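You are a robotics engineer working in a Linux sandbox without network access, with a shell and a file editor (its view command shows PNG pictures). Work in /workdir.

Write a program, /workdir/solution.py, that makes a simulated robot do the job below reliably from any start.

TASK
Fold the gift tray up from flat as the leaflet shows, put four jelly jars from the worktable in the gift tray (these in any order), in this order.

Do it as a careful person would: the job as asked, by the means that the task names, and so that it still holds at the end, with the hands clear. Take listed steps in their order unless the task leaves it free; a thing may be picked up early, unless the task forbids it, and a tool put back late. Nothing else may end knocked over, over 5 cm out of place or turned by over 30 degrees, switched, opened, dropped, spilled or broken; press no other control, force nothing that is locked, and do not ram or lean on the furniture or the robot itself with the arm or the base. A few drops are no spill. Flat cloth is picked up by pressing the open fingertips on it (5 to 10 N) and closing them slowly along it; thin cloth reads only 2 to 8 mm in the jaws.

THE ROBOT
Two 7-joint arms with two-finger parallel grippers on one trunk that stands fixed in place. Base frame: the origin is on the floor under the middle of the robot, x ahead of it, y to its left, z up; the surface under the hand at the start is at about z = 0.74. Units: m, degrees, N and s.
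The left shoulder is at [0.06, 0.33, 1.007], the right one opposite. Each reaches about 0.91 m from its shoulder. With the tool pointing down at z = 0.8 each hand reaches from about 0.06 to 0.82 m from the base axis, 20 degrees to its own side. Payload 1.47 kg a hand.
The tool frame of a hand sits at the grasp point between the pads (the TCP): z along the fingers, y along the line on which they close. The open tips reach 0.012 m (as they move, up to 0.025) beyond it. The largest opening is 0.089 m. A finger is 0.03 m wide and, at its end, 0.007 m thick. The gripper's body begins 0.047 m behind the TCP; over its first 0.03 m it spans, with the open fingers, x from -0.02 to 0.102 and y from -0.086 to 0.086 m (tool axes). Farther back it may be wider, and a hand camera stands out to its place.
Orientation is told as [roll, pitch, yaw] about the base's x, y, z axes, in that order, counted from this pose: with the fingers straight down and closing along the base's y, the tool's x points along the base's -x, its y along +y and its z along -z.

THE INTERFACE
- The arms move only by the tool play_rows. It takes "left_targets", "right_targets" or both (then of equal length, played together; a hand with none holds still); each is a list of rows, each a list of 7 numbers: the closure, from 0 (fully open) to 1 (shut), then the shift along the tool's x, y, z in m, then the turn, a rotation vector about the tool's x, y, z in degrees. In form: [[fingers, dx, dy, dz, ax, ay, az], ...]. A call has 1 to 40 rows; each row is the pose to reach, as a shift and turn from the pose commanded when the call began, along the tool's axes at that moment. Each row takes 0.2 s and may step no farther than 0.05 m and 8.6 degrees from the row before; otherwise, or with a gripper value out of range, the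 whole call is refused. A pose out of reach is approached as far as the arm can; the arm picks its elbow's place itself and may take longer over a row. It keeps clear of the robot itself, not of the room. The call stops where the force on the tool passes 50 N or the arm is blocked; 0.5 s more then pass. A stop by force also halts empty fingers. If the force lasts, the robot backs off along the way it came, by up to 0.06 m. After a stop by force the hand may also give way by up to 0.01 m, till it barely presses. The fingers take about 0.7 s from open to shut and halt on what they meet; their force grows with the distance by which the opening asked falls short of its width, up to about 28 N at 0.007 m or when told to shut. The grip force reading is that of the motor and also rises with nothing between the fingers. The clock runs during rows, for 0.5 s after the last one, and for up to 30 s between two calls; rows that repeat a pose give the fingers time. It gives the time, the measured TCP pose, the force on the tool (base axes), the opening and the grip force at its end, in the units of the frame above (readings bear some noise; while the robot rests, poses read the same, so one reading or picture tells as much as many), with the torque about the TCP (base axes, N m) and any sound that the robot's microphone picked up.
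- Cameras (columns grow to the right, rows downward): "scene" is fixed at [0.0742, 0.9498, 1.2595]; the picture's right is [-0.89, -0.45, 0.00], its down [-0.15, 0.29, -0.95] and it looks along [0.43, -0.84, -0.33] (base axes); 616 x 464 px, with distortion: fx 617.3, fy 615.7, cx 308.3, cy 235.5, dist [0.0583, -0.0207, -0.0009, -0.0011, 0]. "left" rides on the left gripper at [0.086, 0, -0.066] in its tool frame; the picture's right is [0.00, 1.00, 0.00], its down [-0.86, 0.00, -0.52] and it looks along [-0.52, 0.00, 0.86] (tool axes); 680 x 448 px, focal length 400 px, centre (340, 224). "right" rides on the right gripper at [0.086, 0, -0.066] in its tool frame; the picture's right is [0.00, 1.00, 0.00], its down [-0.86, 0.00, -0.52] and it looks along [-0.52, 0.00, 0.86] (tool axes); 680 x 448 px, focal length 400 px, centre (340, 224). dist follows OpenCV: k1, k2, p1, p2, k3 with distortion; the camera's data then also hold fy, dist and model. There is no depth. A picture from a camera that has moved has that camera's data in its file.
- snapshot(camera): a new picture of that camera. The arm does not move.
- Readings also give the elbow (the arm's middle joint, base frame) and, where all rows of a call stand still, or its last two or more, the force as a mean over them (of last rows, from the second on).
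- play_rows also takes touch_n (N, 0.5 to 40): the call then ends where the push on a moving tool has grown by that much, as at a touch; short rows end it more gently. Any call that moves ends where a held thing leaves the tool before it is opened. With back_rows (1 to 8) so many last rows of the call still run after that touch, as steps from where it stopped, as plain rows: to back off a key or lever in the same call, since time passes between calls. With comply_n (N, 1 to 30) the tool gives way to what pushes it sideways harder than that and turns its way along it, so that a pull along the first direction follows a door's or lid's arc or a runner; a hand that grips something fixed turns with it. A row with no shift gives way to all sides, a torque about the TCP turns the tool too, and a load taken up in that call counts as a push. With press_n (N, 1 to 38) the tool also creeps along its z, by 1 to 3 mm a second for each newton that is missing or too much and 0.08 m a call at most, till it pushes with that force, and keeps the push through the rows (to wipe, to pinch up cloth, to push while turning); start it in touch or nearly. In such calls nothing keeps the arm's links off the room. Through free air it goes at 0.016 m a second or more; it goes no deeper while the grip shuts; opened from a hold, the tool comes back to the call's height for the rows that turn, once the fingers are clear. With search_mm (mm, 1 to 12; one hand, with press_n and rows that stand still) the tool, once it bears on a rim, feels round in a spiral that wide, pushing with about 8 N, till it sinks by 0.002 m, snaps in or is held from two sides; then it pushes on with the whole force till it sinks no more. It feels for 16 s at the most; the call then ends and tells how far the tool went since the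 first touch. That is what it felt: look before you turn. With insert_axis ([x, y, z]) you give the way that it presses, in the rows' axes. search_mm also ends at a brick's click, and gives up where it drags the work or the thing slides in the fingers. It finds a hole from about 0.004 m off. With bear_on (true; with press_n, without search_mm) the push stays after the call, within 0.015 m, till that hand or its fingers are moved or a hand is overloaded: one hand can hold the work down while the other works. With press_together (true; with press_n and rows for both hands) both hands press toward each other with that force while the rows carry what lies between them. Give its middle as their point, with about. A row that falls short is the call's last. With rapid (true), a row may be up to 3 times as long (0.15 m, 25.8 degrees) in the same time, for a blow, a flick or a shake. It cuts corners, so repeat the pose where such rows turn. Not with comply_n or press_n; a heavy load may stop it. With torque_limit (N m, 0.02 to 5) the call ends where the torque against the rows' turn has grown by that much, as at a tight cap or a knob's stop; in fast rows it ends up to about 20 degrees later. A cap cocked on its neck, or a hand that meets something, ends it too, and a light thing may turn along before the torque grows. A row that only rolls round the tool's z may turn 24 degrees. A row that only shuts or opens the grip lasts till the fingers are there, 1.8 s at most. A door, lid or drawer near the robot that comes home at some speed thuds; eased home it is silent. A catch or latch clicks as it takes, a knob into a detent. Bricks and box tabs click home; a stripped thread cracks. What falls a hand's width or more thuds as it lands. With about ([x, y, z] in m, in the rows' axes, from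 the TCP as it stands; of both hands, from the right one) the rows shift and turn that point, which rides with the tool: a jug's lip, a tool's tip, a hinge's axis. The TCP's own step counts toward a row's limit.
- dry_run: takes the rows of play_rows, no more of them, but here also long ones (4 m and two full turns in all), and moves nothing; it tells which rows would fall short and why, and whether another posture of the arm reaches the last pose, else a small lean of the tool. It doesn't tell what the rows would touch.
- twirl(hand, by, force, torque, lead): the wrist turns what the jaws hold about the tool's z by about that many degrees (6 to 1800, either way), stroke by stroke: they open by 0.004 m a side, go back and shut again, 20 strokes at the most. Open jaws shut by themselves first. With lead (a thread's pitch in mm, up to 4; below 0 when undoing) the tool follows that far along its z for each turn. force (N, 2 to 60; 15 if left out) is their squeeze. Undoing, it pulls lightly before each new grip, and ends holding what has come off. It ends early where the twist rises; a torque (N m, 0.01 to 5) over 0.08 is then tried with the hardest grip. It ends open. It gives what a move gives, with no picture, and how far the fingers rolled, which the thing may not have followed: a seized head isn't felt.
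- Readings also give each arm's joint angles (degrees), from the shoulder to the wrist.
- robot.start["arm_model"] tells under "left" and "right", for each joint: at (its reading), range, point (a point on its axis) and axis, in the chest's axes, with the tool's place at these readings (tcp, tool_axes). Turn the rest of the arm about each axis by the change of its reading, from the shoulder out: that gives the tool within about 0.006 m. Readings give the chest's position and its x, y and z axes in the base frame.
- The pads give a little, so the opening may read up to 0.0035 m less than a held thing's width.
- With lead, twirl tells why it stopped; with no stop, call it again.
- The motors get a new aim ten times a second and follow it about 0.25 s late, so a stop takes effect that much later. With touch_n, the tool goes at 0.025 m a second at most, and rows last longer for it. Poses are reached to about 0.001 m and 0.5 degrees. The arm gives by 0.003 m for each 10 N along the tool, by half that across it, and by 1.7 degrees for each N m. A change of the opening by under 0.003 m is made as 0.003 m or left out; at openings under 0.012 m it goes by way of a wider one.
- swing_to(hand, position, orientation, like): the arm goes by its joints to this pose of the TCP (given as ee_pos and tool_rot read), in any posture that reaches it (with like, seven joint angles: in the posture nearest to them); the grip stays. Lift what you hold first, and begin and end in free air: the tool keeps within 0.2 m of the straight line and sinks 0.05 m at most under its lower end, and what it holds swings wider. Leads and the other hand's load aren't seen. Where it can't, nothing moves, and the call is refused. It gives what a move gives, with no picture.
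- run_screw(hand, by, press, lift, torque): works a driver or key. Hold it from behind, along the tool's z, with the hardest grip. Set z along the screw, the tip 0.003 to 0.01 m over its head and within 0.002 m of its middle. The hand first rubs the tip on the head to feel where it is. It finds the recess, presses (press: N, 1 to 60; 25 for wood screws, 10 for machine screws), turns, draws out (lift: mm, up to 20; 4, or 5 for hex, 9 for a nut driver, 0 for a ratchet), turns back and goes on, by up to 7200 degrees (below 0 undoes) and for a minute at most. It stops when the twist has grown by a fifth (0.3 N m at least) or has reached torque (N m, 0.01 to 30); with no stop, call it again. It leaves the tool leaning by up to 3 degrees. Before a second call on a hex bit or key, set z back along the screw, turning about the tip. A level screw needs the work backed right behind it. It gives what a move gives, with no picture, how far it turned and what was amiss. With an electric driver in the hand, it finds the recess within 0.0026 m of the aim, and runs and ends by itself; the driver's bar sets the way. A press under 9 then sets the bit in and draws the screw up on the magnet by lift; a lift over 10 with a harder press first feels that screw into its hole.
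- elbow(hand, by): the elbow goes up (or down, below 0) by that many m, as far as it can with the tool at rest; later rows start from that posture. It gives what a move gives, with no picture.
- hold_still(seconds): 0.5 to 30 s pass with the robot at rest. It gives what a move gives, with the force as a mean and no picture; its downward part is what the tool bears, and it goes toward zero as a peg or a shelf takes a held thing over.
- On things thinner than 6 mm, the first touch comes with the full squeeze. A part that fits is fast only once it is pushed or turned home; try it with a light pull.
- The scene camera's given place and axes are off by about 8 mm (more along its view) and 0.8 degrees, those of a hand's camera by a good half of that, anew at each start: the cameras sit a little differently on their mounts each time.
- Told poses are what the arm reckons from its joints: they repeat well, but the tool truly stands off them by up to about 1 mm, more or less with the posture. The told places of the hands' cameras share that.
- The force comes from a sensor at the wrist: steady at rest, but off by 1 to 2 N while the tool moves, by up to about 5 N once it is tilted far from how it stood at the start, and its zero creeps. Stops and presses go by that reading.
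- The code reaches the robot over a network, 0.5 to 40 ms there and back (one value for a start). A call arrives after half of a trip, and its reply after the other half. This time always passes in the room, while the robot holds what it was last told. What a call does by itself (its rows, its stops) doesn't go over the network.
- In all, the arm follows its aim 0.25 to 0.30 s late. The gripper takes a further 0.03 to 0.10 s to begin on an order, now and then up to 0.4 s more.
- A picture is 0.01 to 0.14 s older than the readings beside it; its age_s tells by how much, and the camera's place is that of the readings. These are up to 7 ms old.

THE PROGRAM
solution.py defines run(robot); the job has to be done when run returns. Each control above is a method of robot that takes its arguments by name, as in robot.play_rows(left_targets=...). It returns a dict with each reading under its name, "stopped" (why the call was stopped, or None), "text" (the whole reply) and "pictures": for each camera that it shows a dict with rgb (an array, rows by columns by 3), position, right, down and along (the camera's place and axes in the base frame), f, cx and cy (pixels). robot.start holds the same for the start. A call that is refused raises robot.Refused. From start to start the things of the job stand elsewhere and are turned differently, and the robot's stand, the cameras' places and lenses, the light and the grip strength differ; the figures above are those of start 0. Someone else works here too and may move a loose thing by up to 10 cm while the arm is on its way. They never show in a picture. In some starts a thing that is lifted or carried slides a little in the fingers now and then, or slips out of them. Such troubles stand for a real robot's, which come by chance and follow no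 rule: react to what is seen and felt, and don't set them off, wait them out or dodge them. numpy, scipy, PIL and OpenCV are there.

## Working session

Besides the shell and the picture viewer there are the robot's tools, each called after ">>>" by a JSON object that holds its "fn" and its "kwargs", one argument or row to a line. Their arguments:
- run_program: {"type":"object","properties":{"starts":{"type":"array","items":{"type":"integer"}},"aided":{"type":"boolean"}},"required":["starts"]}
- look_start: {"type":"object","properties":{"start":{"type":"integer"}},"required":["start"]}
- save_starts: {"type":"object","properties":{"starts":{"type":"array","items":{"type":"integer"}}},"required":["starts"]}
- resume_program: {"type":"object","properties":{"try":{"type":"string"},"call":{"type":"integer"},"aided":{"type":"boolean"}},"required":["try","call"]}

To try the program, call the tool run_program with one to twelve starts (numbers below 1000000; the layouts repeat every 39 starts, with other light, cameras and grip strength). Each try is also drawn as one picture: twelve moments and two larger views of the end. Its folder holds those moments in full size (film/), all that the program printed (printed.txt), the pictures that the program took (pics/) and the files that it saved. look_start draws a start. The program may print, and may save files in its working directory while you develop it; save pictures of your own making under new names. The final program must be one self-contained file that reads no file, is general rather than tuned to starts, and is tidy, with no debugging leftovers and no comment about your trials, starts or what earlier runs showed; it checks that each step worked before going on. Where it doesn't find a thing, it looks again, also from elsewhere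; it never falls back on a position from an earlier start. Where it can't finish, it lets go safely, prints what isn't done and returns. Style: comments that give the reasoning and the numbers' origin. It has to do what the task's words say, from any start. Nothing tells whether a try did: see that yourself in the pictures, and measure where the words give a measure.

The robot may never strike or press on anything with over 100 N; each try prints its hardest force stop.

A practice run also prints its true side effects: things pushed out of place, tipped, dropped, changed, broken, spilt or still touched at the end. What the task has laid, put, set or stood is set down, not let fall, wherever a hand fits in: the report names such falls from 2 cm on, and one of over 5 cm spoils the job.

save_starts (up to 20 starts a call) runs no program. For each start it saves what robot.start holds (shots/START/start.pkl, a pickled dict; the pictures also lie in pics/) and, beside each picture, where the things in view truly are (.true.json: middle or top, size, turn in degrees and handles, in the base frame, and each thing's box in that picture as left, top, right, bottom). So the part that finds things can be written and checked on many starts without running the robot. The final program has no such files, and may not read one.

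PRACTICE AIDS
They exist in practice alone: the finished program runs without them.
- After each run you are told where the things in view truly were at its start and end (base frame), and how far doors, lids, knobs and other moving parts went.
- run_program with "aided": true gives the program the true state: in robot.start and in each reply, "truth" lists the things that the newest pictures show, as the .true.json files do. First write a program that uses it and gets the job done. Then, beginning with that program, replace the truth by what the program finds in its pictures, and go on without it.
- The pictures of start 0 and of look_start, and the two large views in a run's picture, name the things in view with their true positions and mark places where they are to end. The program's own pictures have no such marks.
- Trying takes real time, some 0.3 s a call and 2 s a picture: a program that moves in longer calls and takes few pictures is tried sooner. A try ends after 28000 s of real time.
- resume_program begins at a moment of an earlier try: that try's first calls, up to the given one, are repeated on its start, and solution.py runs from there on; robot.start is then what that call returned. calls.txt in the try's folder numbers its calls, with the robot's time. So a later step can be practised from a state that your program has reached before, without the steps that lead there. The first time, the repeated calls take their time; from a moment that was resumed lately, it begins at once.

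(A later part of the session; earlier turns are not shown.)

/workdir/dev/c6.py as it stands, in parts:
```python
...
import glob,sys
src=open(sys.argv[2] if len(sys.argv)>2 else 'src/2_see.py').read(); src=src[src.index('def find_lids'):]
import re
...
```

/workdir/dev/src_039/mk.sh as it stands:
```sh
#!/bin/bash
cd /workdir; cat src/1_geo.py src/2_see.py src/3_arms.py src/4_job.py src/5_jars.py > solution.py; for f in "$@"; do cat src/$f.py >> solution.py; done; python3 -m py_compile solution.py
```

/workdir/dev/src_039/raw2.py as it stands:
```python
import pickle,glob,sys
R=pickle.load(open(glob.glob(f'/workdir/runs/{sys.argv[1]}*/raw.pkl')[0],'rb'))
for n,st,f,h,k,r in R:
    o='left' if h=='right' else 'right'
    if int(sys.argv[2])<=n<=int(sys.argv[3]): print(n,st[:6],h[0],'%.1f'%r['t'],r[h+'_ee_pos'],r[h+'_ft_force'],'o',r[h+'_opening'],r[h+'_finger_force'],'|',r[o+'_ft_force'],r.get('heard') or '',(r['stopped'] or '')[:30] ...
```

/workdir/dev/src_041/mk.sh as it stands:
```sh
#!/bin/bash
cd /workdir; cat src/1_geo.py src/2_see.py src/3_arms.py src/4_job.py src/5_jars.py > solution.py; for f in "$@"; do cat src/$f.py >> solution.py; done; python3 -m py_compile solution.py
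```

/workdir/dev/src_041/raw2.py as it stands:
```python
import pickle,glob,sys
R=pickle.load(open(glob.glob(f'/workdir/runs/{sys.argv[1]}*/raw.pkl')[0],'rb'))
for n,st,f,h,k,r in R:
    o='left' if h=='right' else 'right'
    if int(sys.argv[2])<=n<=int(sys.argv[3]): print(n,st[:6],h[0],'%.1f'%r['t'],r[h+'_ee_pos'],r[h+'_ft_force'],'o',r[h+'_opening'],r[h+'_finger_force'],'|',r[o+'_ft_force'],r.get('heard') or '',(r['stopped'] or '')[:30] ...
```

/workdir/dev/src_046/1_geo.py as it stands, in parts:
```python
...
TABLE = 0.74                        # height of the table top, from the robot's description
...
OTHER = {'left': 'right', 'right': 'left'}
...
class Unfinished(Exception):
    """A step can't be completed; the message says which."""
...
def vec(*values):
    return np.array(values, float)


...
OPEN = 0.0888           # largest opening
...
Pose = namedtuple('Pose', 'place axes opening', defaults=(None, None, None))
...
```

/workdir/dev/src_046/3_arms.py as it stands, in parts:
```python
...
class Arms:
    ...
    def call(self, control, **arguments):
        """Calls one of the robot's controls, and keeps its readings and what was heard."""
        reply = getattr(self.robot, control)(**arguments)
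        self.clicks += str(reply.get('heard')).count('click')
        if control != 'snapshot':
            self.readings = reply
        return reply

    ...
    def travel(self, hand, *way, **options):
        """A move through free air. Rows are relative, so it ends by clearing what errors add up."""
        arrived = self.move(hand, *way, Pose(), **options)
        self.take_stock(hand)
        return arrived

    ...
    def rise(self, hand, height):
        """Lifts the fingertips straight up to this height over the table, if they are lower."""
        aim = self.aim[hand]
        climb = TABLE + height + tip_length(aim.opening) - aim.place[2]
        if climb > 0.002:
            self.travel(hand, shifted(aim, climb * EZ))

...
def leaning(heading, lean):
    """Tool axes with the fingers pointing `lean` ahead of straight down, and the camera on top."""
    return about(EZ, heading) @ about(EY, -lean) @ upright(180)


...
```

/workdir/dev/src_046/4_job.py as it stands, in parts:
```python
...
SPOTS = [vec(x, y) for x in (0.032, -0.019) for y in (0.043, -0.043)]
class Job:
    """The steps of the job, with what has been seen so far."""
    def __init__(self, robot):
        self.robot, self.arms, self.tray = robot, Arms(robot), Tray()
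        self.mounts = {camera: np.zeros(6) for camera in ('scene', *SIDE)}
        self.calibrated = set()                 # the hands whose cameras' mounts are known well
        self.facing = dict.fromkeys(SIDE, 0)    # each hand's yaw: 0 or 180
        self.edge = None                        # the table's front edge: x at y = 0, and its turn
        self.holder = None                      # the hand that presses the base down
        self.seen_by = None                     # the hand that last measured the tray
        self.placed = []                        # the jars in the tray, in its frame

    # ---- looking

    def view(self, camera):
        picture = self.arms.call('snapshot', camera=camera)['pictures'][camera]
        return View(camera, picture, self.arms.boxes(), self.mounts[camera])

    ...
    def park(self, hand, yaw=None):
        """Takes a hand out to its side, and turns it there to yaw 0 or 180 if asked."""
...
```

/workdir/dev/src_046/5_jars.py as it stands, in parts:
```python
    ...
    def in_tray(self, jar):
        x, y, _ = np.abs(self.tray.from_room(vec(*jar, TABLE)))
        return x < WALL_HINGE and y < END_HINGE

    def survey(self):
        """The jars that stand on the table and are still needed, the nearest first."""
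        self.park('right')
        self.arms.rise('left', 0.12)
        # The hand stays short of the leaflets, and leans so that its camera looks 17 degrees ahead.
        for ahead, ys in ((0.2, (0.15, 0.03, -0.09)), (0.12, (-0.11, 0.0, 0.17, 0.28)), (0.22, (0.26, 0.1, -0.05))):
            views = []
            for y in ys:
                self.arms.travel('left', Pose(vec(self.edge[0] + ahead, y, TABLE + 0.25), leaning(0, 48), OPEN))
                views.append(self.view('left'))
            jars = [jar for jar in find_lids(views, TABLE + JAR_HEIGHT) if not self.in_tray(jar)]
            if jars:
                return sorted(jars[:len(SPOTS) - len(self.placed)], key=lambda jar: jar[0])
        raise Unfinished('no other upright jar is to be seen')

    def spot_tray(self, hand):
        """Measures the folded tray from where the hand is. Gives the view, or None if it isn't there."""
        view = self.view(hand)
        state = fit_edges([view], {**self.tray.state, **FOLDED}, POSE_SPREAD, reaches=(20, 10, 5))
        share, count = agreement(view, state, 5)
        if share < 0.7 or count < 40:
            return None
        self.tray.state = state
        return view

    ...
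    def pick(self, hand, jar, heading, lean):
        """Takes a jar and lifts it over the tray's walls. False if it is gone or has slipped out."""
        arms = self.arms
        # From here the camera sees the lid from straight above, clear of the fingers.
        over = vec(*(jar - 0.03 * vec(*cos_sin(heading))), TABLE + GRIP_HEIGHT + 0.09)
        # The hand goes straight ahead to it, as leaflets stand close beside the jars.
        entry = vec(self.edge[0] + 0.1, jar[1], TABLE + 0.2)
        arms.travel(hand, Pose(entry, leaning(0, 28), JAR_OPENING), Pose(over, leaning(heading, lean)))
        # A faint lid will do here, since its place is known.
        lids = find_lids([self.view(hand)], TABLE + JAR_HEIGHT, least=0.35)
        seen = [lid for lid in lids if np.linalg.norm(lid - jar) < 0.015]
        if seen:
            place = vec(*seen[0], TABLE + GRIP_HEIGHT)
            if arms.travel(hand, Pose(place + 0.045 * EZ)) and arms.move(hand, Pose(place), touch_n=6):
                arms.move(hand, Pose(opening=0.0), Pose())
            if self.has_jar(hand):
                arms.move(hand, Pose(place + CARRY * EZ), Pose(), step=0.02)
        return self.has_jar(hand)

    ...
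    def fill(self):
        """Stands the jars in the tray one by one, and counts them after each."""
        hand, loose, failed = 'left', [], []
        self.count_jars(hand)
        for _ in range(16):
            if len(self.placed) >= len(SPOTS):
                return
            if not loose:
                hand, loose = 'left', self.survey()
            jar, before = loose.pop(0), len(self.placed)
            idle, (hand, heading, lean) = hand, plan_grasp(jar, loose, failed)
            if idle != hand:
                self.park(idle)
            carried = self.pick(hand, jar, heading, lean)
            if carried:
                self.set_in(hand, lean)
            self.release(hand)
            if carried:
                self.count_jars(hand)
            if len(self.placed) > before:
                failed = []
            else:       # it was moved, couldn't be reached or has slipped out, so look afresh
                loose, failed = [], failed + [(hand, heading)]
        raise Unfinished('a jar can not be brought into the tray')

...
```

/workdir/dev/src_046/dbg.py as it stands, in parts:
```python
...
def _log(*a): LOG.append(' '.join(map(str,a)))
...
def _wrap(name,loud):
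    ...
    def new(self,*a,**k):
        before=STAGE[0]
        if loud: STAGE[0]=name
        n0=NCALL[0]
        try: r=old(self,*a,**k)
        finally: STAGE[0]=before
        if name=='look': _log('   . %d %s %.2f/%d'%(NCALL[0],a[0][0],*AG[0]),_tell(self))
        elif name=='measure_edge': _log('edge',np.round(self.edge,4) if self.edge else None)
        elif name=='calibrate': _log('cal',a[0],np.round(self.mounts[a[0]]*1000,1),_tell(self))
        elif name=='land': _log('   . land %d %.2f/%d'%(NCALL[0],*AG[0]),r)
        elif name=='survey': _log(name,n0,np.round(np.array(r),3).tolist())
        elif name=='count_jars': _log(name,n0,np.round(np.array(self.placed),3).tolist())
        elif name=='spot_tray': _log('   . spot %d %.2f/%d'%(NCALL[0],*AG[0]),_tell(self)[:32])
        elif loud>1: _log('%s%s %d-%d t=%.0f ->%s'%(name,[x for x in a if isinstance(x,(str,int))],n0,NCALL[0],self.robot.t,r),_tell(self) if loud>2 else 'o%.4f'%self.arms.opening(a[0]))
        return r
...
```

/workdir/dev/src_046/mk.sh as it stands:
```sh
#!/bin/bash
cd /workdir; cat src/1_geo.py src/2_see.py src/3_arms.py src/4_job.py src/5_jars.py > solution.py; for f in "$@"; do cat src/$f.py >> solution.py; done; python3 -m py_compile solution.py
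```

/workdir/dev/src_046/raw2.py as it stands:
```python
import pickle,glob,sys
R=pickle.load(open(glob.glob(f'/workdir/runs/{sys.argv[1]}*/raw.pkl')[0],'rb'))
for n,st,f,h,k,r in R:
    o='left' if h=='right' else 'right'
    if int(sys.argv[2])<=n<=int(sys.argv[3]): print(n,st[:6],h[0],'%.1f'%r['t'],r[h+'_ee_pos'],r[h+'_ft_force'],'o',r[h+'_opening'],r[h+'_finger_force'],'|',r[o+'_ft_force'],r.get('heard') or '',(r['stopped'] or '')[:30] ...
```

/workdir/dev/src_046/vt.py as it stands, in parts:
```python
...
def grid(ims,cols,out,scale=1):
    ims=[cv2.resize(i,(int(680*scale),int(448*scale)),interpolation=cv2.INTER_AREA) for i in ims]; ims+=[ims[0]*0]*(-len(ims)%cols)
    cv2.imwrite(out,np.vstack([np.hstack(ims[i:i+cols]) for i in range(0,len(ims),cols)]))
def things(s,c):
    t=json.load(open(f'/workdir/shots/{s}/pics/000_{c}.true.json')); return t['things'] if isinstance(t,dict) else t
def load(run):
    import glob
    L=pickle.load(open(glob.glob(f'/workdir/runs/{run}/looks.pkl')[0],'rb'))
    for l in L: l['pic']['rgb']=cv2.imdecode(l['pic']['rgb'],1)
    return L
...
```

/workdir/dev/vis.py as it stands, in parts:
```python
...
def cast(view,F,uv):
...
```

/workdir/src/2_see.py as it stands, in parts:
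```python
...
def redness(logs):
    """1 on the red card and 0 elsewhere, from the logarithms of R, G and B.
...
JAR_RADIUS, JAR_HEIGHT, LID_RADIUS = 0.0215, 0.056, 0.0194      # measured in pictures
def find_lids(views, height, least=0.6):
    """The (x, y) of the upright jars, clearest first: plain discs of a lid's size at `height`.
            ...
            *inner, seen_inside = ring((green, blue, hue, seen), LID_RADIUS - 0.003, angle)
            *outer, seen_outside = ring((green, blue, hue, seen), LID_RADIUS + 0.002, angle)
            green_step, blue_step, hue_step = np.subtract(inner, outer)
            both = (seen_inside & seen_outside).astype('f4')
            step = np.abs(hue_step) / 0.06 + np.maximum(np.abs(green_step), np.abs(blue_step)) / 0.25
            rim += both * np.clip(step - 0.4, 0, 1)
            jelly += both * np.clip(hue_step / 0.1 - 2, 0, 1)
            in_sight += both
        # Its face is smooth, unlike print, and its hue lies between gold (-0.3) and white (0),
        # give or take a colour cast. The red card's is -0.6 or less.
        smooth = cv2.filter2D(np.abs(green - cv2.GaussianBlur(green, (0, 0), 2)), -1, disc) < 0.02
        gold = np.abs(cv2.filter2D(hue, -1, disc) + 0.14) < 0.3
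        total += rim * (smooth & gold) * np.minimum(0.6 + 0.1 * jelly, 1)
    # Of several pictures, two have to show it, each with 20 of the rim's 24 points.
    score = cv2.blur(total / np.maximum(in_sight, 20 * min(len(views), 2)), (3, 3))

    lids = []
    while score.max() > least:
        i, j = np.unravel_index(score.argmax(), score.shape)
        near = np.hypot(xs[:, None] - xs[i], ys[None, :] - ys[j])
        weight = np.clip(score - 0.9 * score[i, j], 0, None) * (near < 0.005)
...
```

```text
truly, at the start (base frame, m): gift tray middle [0.578, 0.073, 0.741], turned -66.0 degrees; jelly jar middle [0.783, 0.042, 0.768], turned -102.0 degrees; gift tray inside top [0.581, 0.075, 0.743], turned -66.0 degrees; jelly jar middle [0.786, -0.122, 0.768], turned -92.0 degrees; jelly jar middle [0.803, 0.124, 0.768], turned -88.0 degrees; jelly jar middle [0.773, -0.038, 0.768], turned -89.0 degrees; gift tray left inner wall middle [0.499, 0.251, 0.741], turned to 0.0 degrees (shut 90.0, open 0.0); gift tray left back ear middle [0.607, 0.233, 0.741], turned to 0.0 degrees (shut 90.0, open 0.0); gift tray left wall top middle [0.511, 0.224, 0.741], turned to 0.0 degrees (shut 90.0, open 0.0); gift tray left outer wall middle [0.523, 0.197, 0.741], turned to 0.0 degrees (shut 90.0, open 0.0); gift tray left front ear middle [0.439, 0.159, 0.741], turned to 0.0 degrees (shut 90.0, open 0.0); gift tray back wall middle [0.663, 0.111, 0.741], turned to 0.0 degrees (shut 90.0, open 0.0); gift tray right front ear middle [0.548, -0.087, 0.741], turned to 0.0 degrees (shut 90.0, open 0.0); gift tray front wall middle [0.492, 0.036, 0.741], turned to 0.0 degrees (shut 90.0, open 0.0); gift tray right inner wall middle [0.656, -0.104, 0.741], turned to 0.0 degrees (shut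 90.0, open 0.0); gift tray right wall top middle [0.644, -0.078, 0.741], turned to 0.0 degrees (shut 90.0, open 0.0)
truly, at the end (base frame, m): gift tray middle [0.527, 0.01, 0.741], turned -90.0 degrees; jelly jar middle [0.558, 0.054, 0.771], turned -84.0 degrees; gift tray inside top [0.531, 0.01, 0.743], turned -90.0 degrees; jelly jar middle [0.559, -0.032, 0.771], turned -98.0 degrees; jelly jar middle [0.507, 0.055, 0.771], turned -67.0 degrees; jelly jar middle [0.507, -0.032, 0.771], turned -83.0 degrees; gift tray left wall top middle [0.527, 0.115, 0.794], turned to 93.2 degrees (shut 90.0, open 0.0); gift tray right wall top middle [0.527, -0.095, 0.794], turned to 93.4 degrees (shut 90.0, open 0.0); gift tray left outer wall middle [0.527, 0.119, 0.768], turned to 89.5 degrees (shut 90.0, open 0.0); gift tray right outer wall middle [0.527, -0.098, 0.768], turned to 89.5 degrees (shut 90.0, open 0.0); gift tray left inner wall middle [0.527, 0.111, 0.768], turned to 86.0 degrees (shut 90.0, open 0.0); gift tray right inner wall middle [0.527, -0.091, 0.768], turned to 85.8 degrees (shut 90.0, open 0.0); gift tray left back ear middle [0.564, 0.115, 0.767], turned to 89.6 degrees (shut 90.0, open 0.0); gift tray right back ear middle [0.564, -0.095, 0.767], turned to 89.6 degrees (shut 90.0, open 0.0); chew tower leaflet middle [0.731, -0.47, 0.873], turned 90.0 degrees; gift tray front wall middle [0.46, 0.01, 0.768], turned to 89.5 degrees (shut 90.0, open 0.0)
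truly, parts that move: gift tray left inner wall turns from 90 (shut) to 0 (open) degrees: 0 at the start, 0 to 108 on the way, 86 at the end; gift tray left back ear turns from 90 (shut) to 0 (open) degrees: 0 at the start, -73.9 to 149.4 on the way, 89.6 at the end; gift tray left wall top turns from 90 (shut) to 0 (open) degrees: 0 at the start, 0 to 98.6 on the way, 93.2 at the end; gift tray left outer wall turns from 90 (shut) to 0 (open) degrees: 0 at the start, 0 to 90.5 on the way, 89.5 at the end; gift tray left front ear turns from 90 (shut) to 0 (open) degrees: 0 at the start, -67.5 to 149 on the way, 89.6 at the end; gift tray back wall turns from 90 (shut) to 0 (open) degrees: 0 at the start, 0 to 159.4 on the way, 89.7 at the end; gift tray right front ear turns from 90 (shut) to 0 (open) degrees: 0 at the start, -67.5 to 149 on the way, 89.6 at the end; gift tray front wall turns from 90 (shut) to 0 (open) degrees: 0 at the start, 0 to 157.4 on the way, 89.5 at the end
END 395 calls; odd: ['316 slide l [] in ']

start 3071: the program ran to its end; ended at 900 s after 375 calls; force stops 0; side effects: none; picture: runs/051_start3071/film.png
truly, at the start (base frame, m): gift tray middle [0.512, -0.005, 0.741], turned -92.0 degrees; jelly jar middle [0.717, -0.097, 0.768], turned -98.0 degrees; gift tray inside top [0.516, -0.005, 0.743], turned -92.0 degrees; jelly jar middle [0.741, 0.098, 0.768], turned -102.0 degrees; jelly jar middle [0.722, 0.177, 0.768], turned -82.0 degrees; jelly jar middle [0.734, -0.006, 0.768], turned -78.0 degrees; gift tray left inner wall middle [0.519, 0.189, 0.741], turned to 0.0 degrees (shut 90.0, open 0.0); gift tray left wall top middle [0.518, 0.159, 0.741], turned to 0.0 degrees (shut 90.0, open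 0.0); gift tray left outer wall middle [0.517, 0.13, 0.741], turned to 0.0 degrees (shut 90.0, open 0.0); gift tray left front ear middle [0.425, 0.132, 0.741], turned to 0.0 degrees (shut 90.0, open 0.0); gift tray left back ear middle [0.609, 0.126, 0.741], turned to 0.0 degrees (shut 90.0, open 0.0); gift tray right front ear middle [0.416, -0.137, 0.741], turned to 0.0 degrees (shut 90.0, open 0.0); gift tray right outer wall middle [0.508, -0.14, 0.741], turned to 0.0 degrees (shut 90.0, open 0.0); gift tray right wall top middle [0.507, -0.17, 0.741], turned to 0.0 degrees (shut 90.0, open 0.0); gift tray right inner wall middle [0.506, -0.199, 0.741], turned to 0.0 degrees (shut 90.0, open 0.0); gift tray front wall middle [0.419, -0.002, 0.741], turned to 0.0 degrees (shut 90.0, open 0.0)
truly, at the end (base frame, m): gift tray middle [0.474, 0.011, 0.741], turned -90.0 degrees; jelly jar middle [0.505, 0.052, 0.771], turned -93.0 degrees; gift tray inside top [0.478, 0.011, 0.743], turned -90.0 degrees; jelly jar middle [0.507, -0.031, 0.771], turned -79.0 degrees; jelly jar middle [0.455, 0.052, 0.771], turned -74.0 degrees; jelly jar middle [0.455, -0.033, 0.771], turned -97.0 degrees; gift tray left wall top middle [0.474, 0.116, 0.794], turned to 93.5 degrees (shut 90.0, open 0.0); gift tray right wall top middle [0.474, -0.094, 0.794], turned to 92.7 degrees (shut 90.0, open 0.0); gift tray left outer wall middle [0.474, 0.119, 0.768], turned to 89.5 degrees (shut 90.0, open 0.0); gift tray right outer wall middle [0.474, -0.098, 0.768], turned to 89.5 degrees (shut 90.0, open 0.0); gift tray left inner wall middle [0.474, 0.112, 0.768], turned to 85.7 degrees (shut 90.0, open 0.0); gift tray right inner wall middle [0.474, -0.091, 0.768], turned to 86.6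 degrees (shut 90.0, open 0.0); gift tray right back ear middle [0.511, -0.094, 0.767], turned to 89.6 degrees (shut 90.0, open 0.0); chew tower leaflet middle [0.681, -0.47, 0.873], turned 90.0 degrees; gift tray front wall middle [0.407, 0.011, 0.768], turned to 89.5 degrees (shut 90.0, open 0.0); gift tray back wall middle [0.541, 0.011, 0.768], turned to 89.4 degrees (shut 90.0, open 0.0)
truly, parts that move: gift tray left inner wall turns from 90 (shut) to 0 (open) degrees: 0 at the start, 0 to 108.5 on the way, 85.7 at the end; gift tray left wall top turns from 90 (shut) to 0 (open) degrees: 0 at the start, 0 to 99.2 on the way, 93.5 at the end; gift tray left outer wall turns from 90 (shut) to 0 (open) degrees: 0 at the start, 0 to 90.5 on the way, 89.5 at the end; gift tray left front ear turns from 90 (shut) to 0 (open) degrees: 0 at the start, -69.4 to 150.5 on the way, 89.6 at the end; gift tray left back ear turns from 90 (shut) to 0 (open) degrees: 0 at the start, -60.9 to 149.2 on the way, 89.6 at the end; gift tray right front ear turns from 90 (shut) to 0 (open) degrees: 0 at the start, -69.4 to 146.3 on the way, 89.6 at the end; gift tray right outer wall turns from 90 (shut) to 0 (open) degrees: 0 at the start, 0 to 90.5 on the way, 89.5 at the end; gift tray right wall top turns from 90 (shut) to 0 (open) degrees: 0 at the start, 0 to 98.5 on the way, 92.7 at the end
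END 375 calls; odd: []
```

```bash
cd /workdir; tail -42 runs/051_start2037/log.txt | cut -c1-150; grep -H -E "^  !" runs/051*/log.txt | cut -c6-190; cat > dev/o7.py <<'E'
exec(open('/workdir/src/vt.py').read())
L=load('051_start2037')
P=[l for l in L if l['tag']=='pick']
print([(l['call'],l['cam']) for l in P])
grid([l['pic']['rgb'][...,::-1] for l in (P[0],P[3],P[4],P[6])],2,'dev/o7.png',1)
E
python3 dev/o7.py
```

```text
count_jars 293 []
survey 296 [[0.766, -0.072], [0.774, 0.102], [0.776, -0.004], [0.795, -0.2]]
pick['left', -5, 36] 303-309 t=790 ->True o0.0400
   . spot 311 0.88/97 sb101 y10 t-0.7(-2 -1 +0.3) w-90
set_in['left', 36] 309-313 t=798 ->None o0.0400
   . spot 318 1.00/165 sb101 y11 t-0.8(-2 -0 +0.2) w-90
count_jars 315 [[0.033, 0.041]]
pick['left', -5, 28] 318-324 t=815 ->True o0.0397
   . spot 326 0.85/77 sb101 y11 t-0.8(-2 +0 +0.2) w-90
set_in['left', 28] 324-328 t=823 ->None o0.0397
   . spot 333 0.95/158 sb101 y11 t-0.8(-2 +0 +0.2) w-90
count_jars 330 [[0.032, -0.042], [0.033, 0.041]]
pick['left', -5, 28] 333-339 t=838 ->True o0.0400
   . spot 341 0.84/76 sb101 y10 t-0.8(-2 -1 +0.2) w-90
set_in['left', 28] 339-343 t=846 ->None o0.0400
   . spot 348 0.95/158 sb101 y11 t-0.8(-2 -0 +0.2) w-90
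count_jars 345 [[-0.02, 0.042], [0.032, -0.042], [0.033, 0.041]]
pick['right', -25, 40] 349-351 t=858 ->False o0.0561
survey 353 [[0.795, -0.2]]
pick['right', -40, 40] 363-365 t=880 ->False o0.0561
survey 367 [[0.795, -0.2]]
pick['right', -10, 40] 377-379 t=903 ->False o0.0561
survey 381 [[0.795, -0.2]]
pick['right', -25, 40] 391-393 t=926 ->False o0.0561
survey 395 [[0.795, -0.2]]
pick['right', 5, 40] 405-407 t=950 ->False o0.0561
survey 409 [[0.795, -0.2]]
pick['right', -40, 40] 419-421 t=974 ->False o0.0561
survey 423 [[0.795, -0.2]]
pick['right', -10, 40] 433-435 t=998 ->False o0.0561
survey 437 [[0.795, -0.2]]
pick['right', -25, 40] 447-449 t=1021 ->False o0.0561
survey 451 [[0.795, -0.2]]
pick['right', 20, 40] 461-463 t=1043 ->False o0.0561
survey 465 [[0.795, -0.2]]
pick['right', 5, 40] 475-477 t=1065 ->False o0.0561
survey 479 [[0.795, -0.2]]
pick['right', -40, 40] 489-491 t=1089 ->False o0.0561
survey 493 [[0.795, -0.2]]
pick['right', -10, 40] 503-505 t=1113 ->False o0.0561
survey 507 [[0.794, -0.2]]
pick['right', -25, 40] 517-519 t=1138 ->False o0.0561
051_start2037/log.txt:  ! 289 slide l [] in row 3 (left hand): the held thing left the tool; the comman [-1.4, -0.3, -0.9]
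051_start2038/log.txt:  ! 360 pick l [] in row 5 (left hand): the held thing left the tool; the comman [-1.2, 1.0, 0.7]
051_start3035/log.txt:  ! 279 roll_end r [] in row 3 (right hand): the held thing left the tool; the comma [1.0, 1.6, 2.1]
051_start3047/log.txt:  ! 316 slide l [] in row 3 (left hand): the held thing left the tool; the comman [0.5, -0.5, -1.7]
051_start3048/log.txt:  ! 290 roll_end r [] in row 1 (right hand): the held thing left the tool; the comma [1.2, 0.8, -1.1]
051_start3064/log.txt:  ! 214 roll_end l [] in row 3 (left hand): the held thing left the tool; the comman [0.6, -1.6, 2.5]
[(305, 'left'), (320, 'left'), (335, 'left'), (351, 'right'), (365, 'right'), (379, 'right'), (393, 'right'), (407, 'right'), (421, 'right'), (435, 'right'), (449, 'right'), (463, 'right'), (477, 'right'), (491, 'right'), (505, 'right'), (519, 'right')]
```

View /workdir/dev/o7.png

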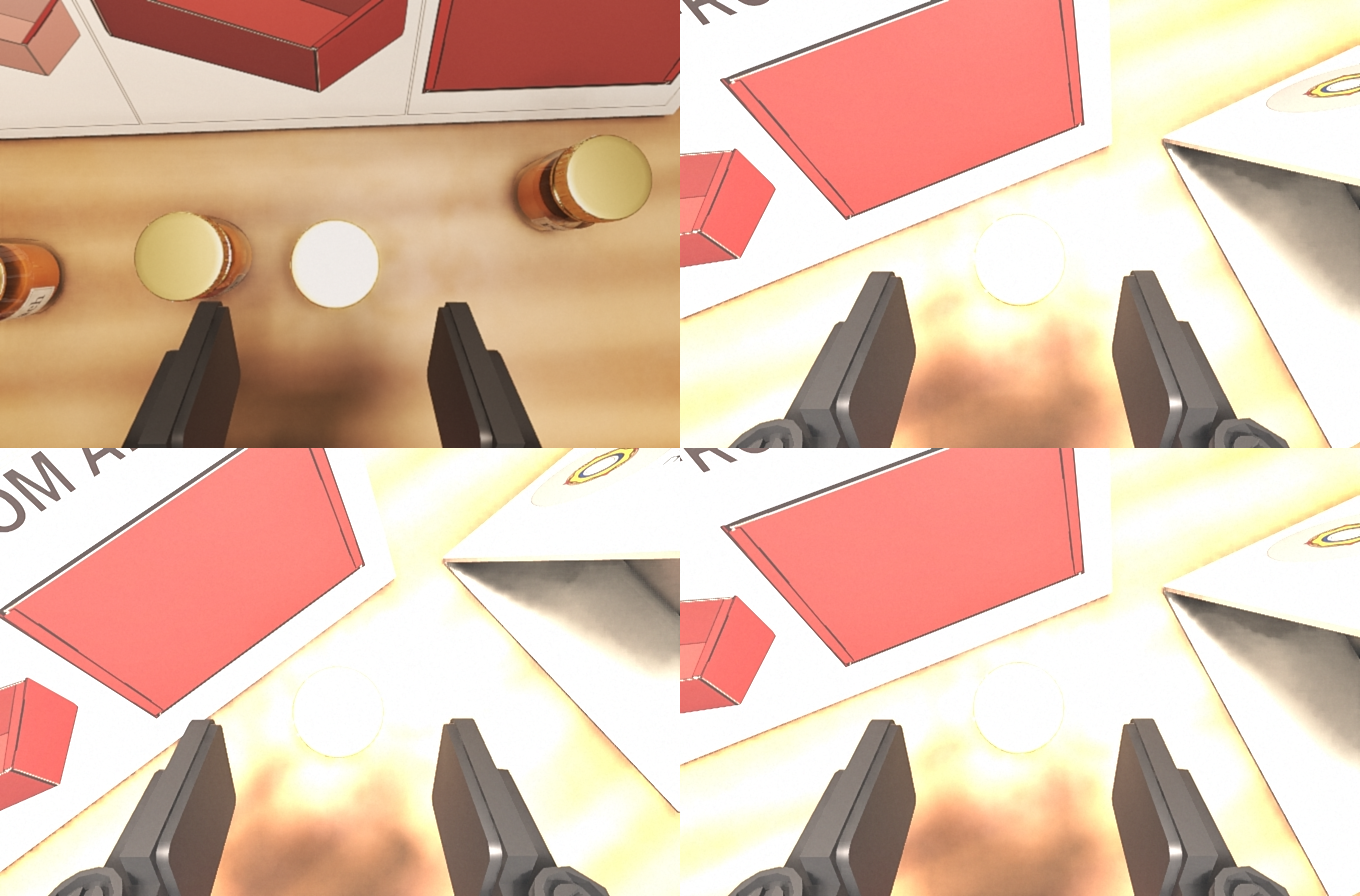

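```bash
cd /workdir; python3 src/raw2.py 051_start2038 356 366 2>&1 | cut -c1-220; grep -E "^(pick|survey|count)" runs/051_start2038/log.txt; cat src/resume.py
```

```text
357 pick l 896.3 [0.8392, 0.0646, 0.8309] [-1.0, 0.7, 0.4] o 0.0556 0.1 | [0.0, -0.1, -0.5]  
358 pick l 898.7 [0.8386, 0.0633, 0.7861] [-1.3, 0.9, 0.9] o 0.0556 0.0 | [0.0, -0.2, -0.4]  
359 pick l 899.9 [0.839, 0.0637, 0.7865] [-0.5, 2.3, 2.8] o 0.0396 27.8 | [0.0, -0.2, -0.5]  
360 pick l 901.3 [0.8391, 0.0635, 0.8646] [-1.2, 1.0, 0.7] o 0.0 21.6 | [0.0, -0.2, -0.4]  stopped in row 5 (left hand): 
361 pick l 902.2 [0.8392, 0.0636, 0.8642] [-1.4, 0.7, 0.8] o 0.0 21.7 | [-0.1, -0.2, -0.5]  
362  l 903.6 [0.8392, 0.0636, 0.8642] [-1.3, 0.9, 0.7] o 0.056 0.1 | [-0.1, -0.2, -0.5]  
363  l 904.6 [0.8392, 0.0635, 0.882] [-1.3, 0.9, 0.5] o 0.056 0.0 | [-0.1, -0.1, -0.4]  
364 park r 905.8 [0.4596, -0.2896, 0.9902] [0.0, -0.1, -0.4] o 0.0888 0.0 | [-1.4, 1.0, 0.5]  
365 survey l 908.1 [0.6196, 0.1497, 0.9896] [-2.0, 1.2, 1.0] o 0.0888 0.0 | [0.0, 0.0, -0.4]  
count_jars 299 []
survey 302 [[0.77, -0.049], [0.781, 0.135], [0.817, 0.227], [0.837, 0.063]]
pick['left', -5, 32] 309-315 t=827 ->True o0.0396
count_jars 321 [[0.032, 0.042]]
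pick['left', -5, 28] 324-330 t=852 ->True o0.0392
count_jars 336 [[0.033, -0.042], [0.032, 0.042]]
pick['left', -5, 28] 339-345 t=877 ->True o0.0396
count_jars 351 [[-0.019, 0.044], [0.033, -0.042], [0.032, 0.042]]
pick['left', -10, 36] 354-361 t=902 ->False o0.0000
survey 363 [[0.837, 0.063]]
pick['left', 5, 40] 370-376 t=924 ->True o0.0396
count_jars 382 [[-0.019, -0.042], [-0.019, 0.044], [0.033, -0.043], [0.032, 0.042]]
# usage: resume.py RUN LOOKCALL 'python code using job'  -> builds solution.py that starts from that look's job state
import pickle,sys,glob,subprocess,numpy as np
L=pickle.load(open(glob.glob(f'/workdir/runs/{sys.argv[1]}*/looks.pkl')[0],'rb'))
l=[l for l in L if l['call']>=int(sys.argv[2])][0]; j=l['job']
lit=lambda v: 'np.array(%r)'%(np.asarray(v).tolist(),)
st={k:float(v) for k,v in (l['truth'] or l['state']).items()}
st={**{k:float(v) for k,v in l['state'].items()},**st}
body='\n'.join('        '+x for x in sys.argv[3].split('\n'))
code=f'''
def _run(robot):
    job=Job(robot); NCALL[0]={l['call']-1}
    job.tray.state={st!r}; job.edge={tuple(map(float,l['edge']))!r}; job.facing={j['facing']!r}; job.holder={j['holder']!r}
    job.mounts={{{', '.join('%r:%s'%(k,lit(v)) for k,v in j['mounts'].items())}}}
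    job.arms.aim={{{', '.join('%r:Pose(%s,%s,%r)'%(k,lit(v[0]),lit(v[1]),float(v[2])) for k,v in j['aim'].items())}}}
    try:
{body}
    except (Unfinished, robot.Refused) as trouble: print('Not finished:',trouble)
    job.withdraw()
'''
open('/workdir/src/res.py','w').write(code); subprocess.run(['/workdir/src/mk.sh','dbg','res']); print('resume at call',l['call']-1,l['tag'],l['cam'],j['holder'],j['facing'])
```

```bash
cd /workdir; cp -r src dev/src_051; python3 - <<'E'
p='src/2_see.py'; s=open(p).read()
old=s[s.index("        # Its face is smooth, unlike print"):s.index("        total += rim * (smooth & gold)")]
new='''        # Its face is smooth, unlike print, and its hue lies between gold (-0.3) and white (0),
        # give or take a colour cast. Overexposed red has such a hue too.
        smooth = cv2.filter2D(np.abs(green - cv2.GaussianBlur(green, (0, 0), 2)), -1, disc) < 0.02
        gold = (np.abs(cv2.filter2D(hue, -1, disc) + 0.14) < 0.3) & (cv2.filter2D(redness(logs), -1, disc) < 0.3)
'''
s=s.replace(old,new)
open(p,'w').write(s)
E
python3 dev/c6.py 1; echo; python3 dev/c6.py 1.35; echo; python3 dev/c6.py 1.7
```

```text
046_start2006 | su 0.97 f0.45 e2.9 | pi 1.00 f0.00 e1.9 | co 1.00 f0.00 e2.6
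046_start2008 | su 0.95 f0.48 e2.5 | pi 0.79 f0.00 e1.1 | co 1.00 f0.00 e1.7
046_start2009 | su 0.95 f0.40 e2.5 | pi 1.00 f0.00 e2.6 | co 1.00 f0.00 e1.2
046_start2012 | su 0.98 f0.52 e2.3 | pi 0.92 f0.00 e1.7 | co 1.00 f0.00 e0.8
046_start2022 | su 0.94 f0.43 e2.6 | pi 0.82 f0.00 e2.5 | co 1.00 f0.00 e2.0
046_start2023 | su 0.85 f0.40 e3.2 | pi 0.76 f0.00 e1.6 | co 1.00 f0.00 e1.8
046_start2026 | su 0.75 f0.53 e3.6 | pi 0.82 f0.00 e3.1 | co 1.00 f0.00 e2.3
046_start2032 | su 0.76 f0.44 e2.1 | pi 0.63 f0.00 e1.2 | co 1.00 f0.00 e2.2
046_start2062 | su 0.89 f0.50 e3.1 | pi 0.78 f0.00 e2.4 | co 1.00 f0.00 e1.9
046_start74  | su 0.94 f0.45 e2.7 | pi 1.00 f0.00 e1.6 | co 1.00 f0.00 e1.6
046_start77  | su 0.97 f0.48 e4.8 | pi 1.00 f0.00 e2.1 | co 1.00 f0.00 e3.4

046_start2006 | su 0.95 f0.52 e2.9 | pi 0.77 f0.00 e1.3 | co 1.00 f0.00 e1.9
046_start2008 | su 0.84 f0.61 e2.6 | pi 0.53 f0.00 e1.7 | co 1.00 f0.00 e1.4
046_start2009 | su 0.90 f0.56 e2.9 | pi 0.32 f0.00 e2.4 | co 1.00 f0.00 e1.1
046_start2012 | su 0.97 f0.63 e2.3 | pi 0.50 f0.00 e3.4 | co 1.00 f0.00 e1.3
046_start2022 | su 0.74 f0.46 e3.3 | pi 0.63 f0.00 e2.3 | co 0.99 f0.00 e1.9
046_start2023 | su 0.56 f0.48 e4.4 | pi 0.00 f0.00 e3.0 | co 1.00 f0.00 e2.0
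046_start2026 | su 0.52 f0.51 e4.2 | pi 0.00 f0.00 e2.2 | co 0.98 f0.00 e2.1
046_start2032 | su 0.55 f0.49 e2.7 | pi 0.39 f0.00 e1.6 | co 1.00 f0.00 e1.7
046_start2062 | su 0.74 f0.50 e4.7 | pi 0.00 f0.00 e3.8 | co 1.00 f0.00 e1.9
046_start74  | su 0.91 f0.50 e2.8 | pi 0.99 f0.00 e1.5 | co 1.00 f0.00 e1.5
046_start77  | su 0.63 f0.50 e5.8 | pi 0.70 f0.00 e2.2 | co 1.00 f0.00 e2.7

046_start2006 | su 0.70 f0.48 e3.0 | pi 0.43 f0.00 e1.4 | co 1.00 f0.00 e1.8
046_start2008 | su 0.52 f0.50 e4.0 | pi 0.00 f0.00 e3.2 | co 0.97 f0.00 e1.3
046_start2009 | su 0.73 f0.49 e3.1 | pi 0.00 f0.00 e3.0 | co 1.00 f0.00 e1.1
046_start2012 | su 0.64 f0.53 e3.0 | pi 0.00 f0.00 e1.8 | co 1.00 f0.00 e0.5
046_start2022 | su 0.43 f0.50 e7.2 | pi 0.00 f0.00 e2.2 | co 0.89 f0.00 e2.1
046_start2023 | su 0.37 f0.38 e8.7 | pi 0.00 f0.00 e3.4 | co 0.98 f0.00 e1.8
046_start2026 | su 0.41 f0.42 e10.3 | pi 0.00 f0.00 e1.9 | co 0.73 f0.62 e2.2
046_start2032 | su 0.41 f0.49 e7.8 | pi 0.00 f0.00 e1.7 | co 0.93 f0.00 e1.6
046_start2062 | su 0.52 f0.40 e4.6 | pi 0.00 f0.00 e2.9 | co 1.00 f0.00 e1.9
046_start74  | su 0.61 f0.60 e3.1 | pi 0.53 f0.00 e2.7 | co 1.00 f0.00 e1.4
046_start77  | su 0.43 f0.40 e8.7 | pi 0.00 f0.00 e2.4 | co 0.94 f0.00 e2.7
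```

```bash
cd /workdir; python3 - <<'E'
p='src/5_jars.py'; s=open(p).read()
a=s.index("    def survey(self):"); b=s.index("    def spot_tray")
s=s[:a]+'''    def survey(self):
        """The hand that has looked, and the jars on the table that are still needed, the nearest first."""
        # The hand stays short of the leaflets, and leans so that its camera looks 17 degrees ahead.
        for hand, ahead, ys in (('left', 0.2, (0.15, 0.03, -0.09)), ('left', 0.12, (-0.11, 0.0, 0.17, 0.28)),
                                ('right', 0.2, (-0.15, -0.03, 0.09)), ('left', 0.22, (0.26, 0.1, -0.05))):
            self.park(OTHER[hand])
            self.arms.rise(hand, 0.12)
            views = []
            for y in ys:
                self.arms.travel(hand, Pose(vec(self.edge[0] + ahead, y, TABLE + 0.25), leaning(0, 48), OPEN))
                views.append(self.view(hand))
            jars = [jar for jar in find_lids(views, TABLE + JAR_HEIGHT) if not self.in_tray(jar)]
            if jars:
                return hand, sorted(jars[:len(SPOTS) - len(self.placed)], key=lambda jar: jar[0])
        raise Unfinished('no other upright jar is to be seen')

'''+s[b:]
s=s.replace("hand, loose = 'left', self.survey()","hand, loose = self.survey()")
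s=s.replace('''        seen = [lid for lid in lids if np.linalg.norm(lid - jar) < 0.015]
        if seen:
''','''        seen = [lid for lid in lids if np.linalg.norm(lid - jar) < 0.015]
        if not seen:
            # It was moved, or glare hides it. If a new survey has shown it there again, it is the glare.
            seen = [jar for place in self.unseen if np.linalg.norm(place - jar) < 0.005]
            self.unseen.append(jar)
        if seen:
''')
open(p,'w').write(s)
p='src/4_job.py'; s=open(p).read()
s=s.replace('''        self.placed = []                        # the jars in the tray, in its frame
''','''        self.placed = []                        # the jars in the tray, in its frame
        self.unseen = []                        # places of jars that a close look did not show
''')
open(p,'w').write(s)
p='src/dbg.py'; s=open(p).read()
s=s.replace("_log(name,n0,np.round(np.array(r),3).tolist())","_log(name,n0,r[0],np.round(np.array(r[1]),3).tolist())")
open(p,'w').write(s)
E
diff -r dev/src_051 src | head -80; grep -n "park\|survey" runs/051_start2037/calls.txt | head -3; sed -n 286,300p runs/051_start2037/calls.txt; python3 - <<'E'
import pickle
L=pickle.load(open('/workdir/runs/051_start2037/looks.pkl','rb')); print([(l['call'],l['tag'],l['cam']) for l in L if 285<l['call']<360])
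E
```

```text
diff -r dev/src_051/2_see.py src/2_see.py
331c331
<         # give or take a colour cast. The red card's is -0.6 or less.
---
>         # give or take a colour cast. Overexposed red has such a hue too.
333c333
<         gold = np.abs(cv2.filter2D(hue, -1, disc) + 0.14) < 0.3
---
>         gold = (np.abs(cv2.filter2D(hue, -1, disc) + 0.14) < 0.3) & (cv2.filter2D(redness(logs), -1, disc) < 0.3)
diff -r dev/src_051/4_job.py src/4_job.py
31a32
>         self.unseen = []                        # places of jars that a close look did not show
diff -r dev/src_051/5_jars.py src/5_jars.py
8,10c8
<         """The jars that stand on the table and are still needed, the nearest first."""
<         self.park('right')
<         self.arms.rise('left', 0.12)
---
>         """The hand that has looked, and the jars on the table that are still needed, the nearest first."""
12c10,13
<         for ahead, ys in ((0.2, (0.15, 0.03, -0.09)), (0.12, (-0.11, 0.0, 0.17, 0.28)), (0.22, (0.26, 0.1, -0.05))):
---
>         for hand, ahead, ys in (('left', 0.2, (0.15, 0.03, -0.09)), ('left', 0.12, (-0.11, 0.0, 0.17, 0.28)),
>                                 ('right', 0.2, (-0.15, -0.03, 0.09)), ('left', 0.22, (0.26, 0.1, -0.05))):
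>             self.park(OTHER[hand])
>             self.arms.rise(hand, 0.12)
15,16c16,17
<                 self.arms.travel('left', Pose(vec(self.edge[0] + ahead, y, TABLE + 0.25), leaning(0, 48), OPEN))
<                 views.append(self.view('left'))
---
>                 self.arms.travel(hand, Pose(vec(self.edge[0] + ahead, y, TABLE + 0.25), leaning(0, 48), OPEN))
>                 views.append(self.view(hand))
19c20
<                 return sorted(jars[:len(SPOTS) - len(self.placed)], key=lambda jar: jar[0])
---
>                 return hand, sorted(jars[:len(SPOTS) - len(self.placed)], key=lambda jar: jar[0])
63a65,68
>         if not seen:
>             # It was moved, or glare hides it. If a new survey has shown it there again, it is the glare.
>             seen = [jar for place in self.unseen if np.linalg.norm(place - jar) < 0.005]
>             self.unseen.append(jar)
113c118
<                 hand, loose = 'left', self.survey()
---
>                 hand, loose = self.survey()
diff -r dev/src_051/dbg.py src/dbg.py
57c57
<         elif name=='survey': _log(name,n0,np.round(np.array(r),3).tolist())
---
>         elif name=='survey': _log(name,n0,r[0],np.round(np.array(r[1]),3).tolist())
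286 757.8 s play_rows
287 759.0 s play_rows
288 762.1 s play_rows
289 763.1 s play_rows
290 764.2 s play_rows
291 765.4 s play_rows
292 766.7 s play_rows
293 766.7 s snapshot
294 768.0 s play_rows
295 769.7 s play_rows
296 769.7 s snapshot
297 772.0 s play_rows
298 774.0 s play_rows
299 774.0 s snapshot
300 775.7 s play_rows
[(293, 'slide', 'left'), (296, 'count_jars', 'left'), (299, 'survey', 'left'), (301, 'survey', 'left'), (303, 'survey', 'left'), (305, 'pick', 'left'), (311, 'set_in', 'left'), (318, 'count_jars', 'left'), (320, 'pick', 'left'), (326, 'set_in', 'left'), (333, 'count_jars', 'left'), (335, 'pick', 'left'), (341, 'set_in', 'left'), (348, 'count_jars', 'left'), (351, 'pick', 'right'), (357, 'survey', 'left'), (359, 'survey', 'left')]
```

```bash
cd /workdir; python3 - <<'E'
exec(open('src/vt.py').read())
for s in range(39):
    T=[x for c in ('scene','right','left') for x in things(s,c)]
    ch=[x['centre'] for x in T if x['name'].startswith('chew tower leaf')]
    J={tuple(np.round(x['centre'][:2],2)) for x in T if x['name']=='jelly jar'}
    if ch: print(s,np.round(ch[0][:2],2),'%.2f'%max(j[0] for j in J),'%.2f'%min(j[1] for j in J),end=' | ')
E
cat > src/x2.py <<'E'

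# test only: the left camera is made as overexposed as the worst one seen, while the jars are put in
_fill=Job.fill
def _f(self):
    def level(c):
        G=self.robot.start['pictures'][c]['rgb'][...,1]; return np.median(np.r_[G[400:,110:140].ravel(),G[400:,540:570].ravel()])
    gain=88/level('left') if level('right')<75 else 1
    _log('GAIN',gain); call=self.arms.call
    def c(control,**k):
        r=call(control,**k)
        if k.get('camera')=='left': p=r['pictures']['left']; p['rgb']=np.clip(p['rgb']*gain,0,255).astype('u1')
        return r
    self.arms.call=c
    _fill(self)
Job.fill=_f
E
src/mk.sh dbg x2
```

```text
7 [ 0.73 -0.42] 0.80 -0.07 | 8 [ 0.73 -0.52] 0.83 -0.14 | 12 [ 0.73 -0.52] 0.79 -0.21 | 23 [ 0.68 -0.52] 0.76 -0.17 | 28 [ 0.68 -0.47] 0.74 -0.12 | 30 [ 0.68 -0.47] 0.74 -0.15 | 36 [ 0.68 -0.37] 0.81 -0.01 | 38 [ 0.68 -0.52] 0.73 -0.17 | 
```

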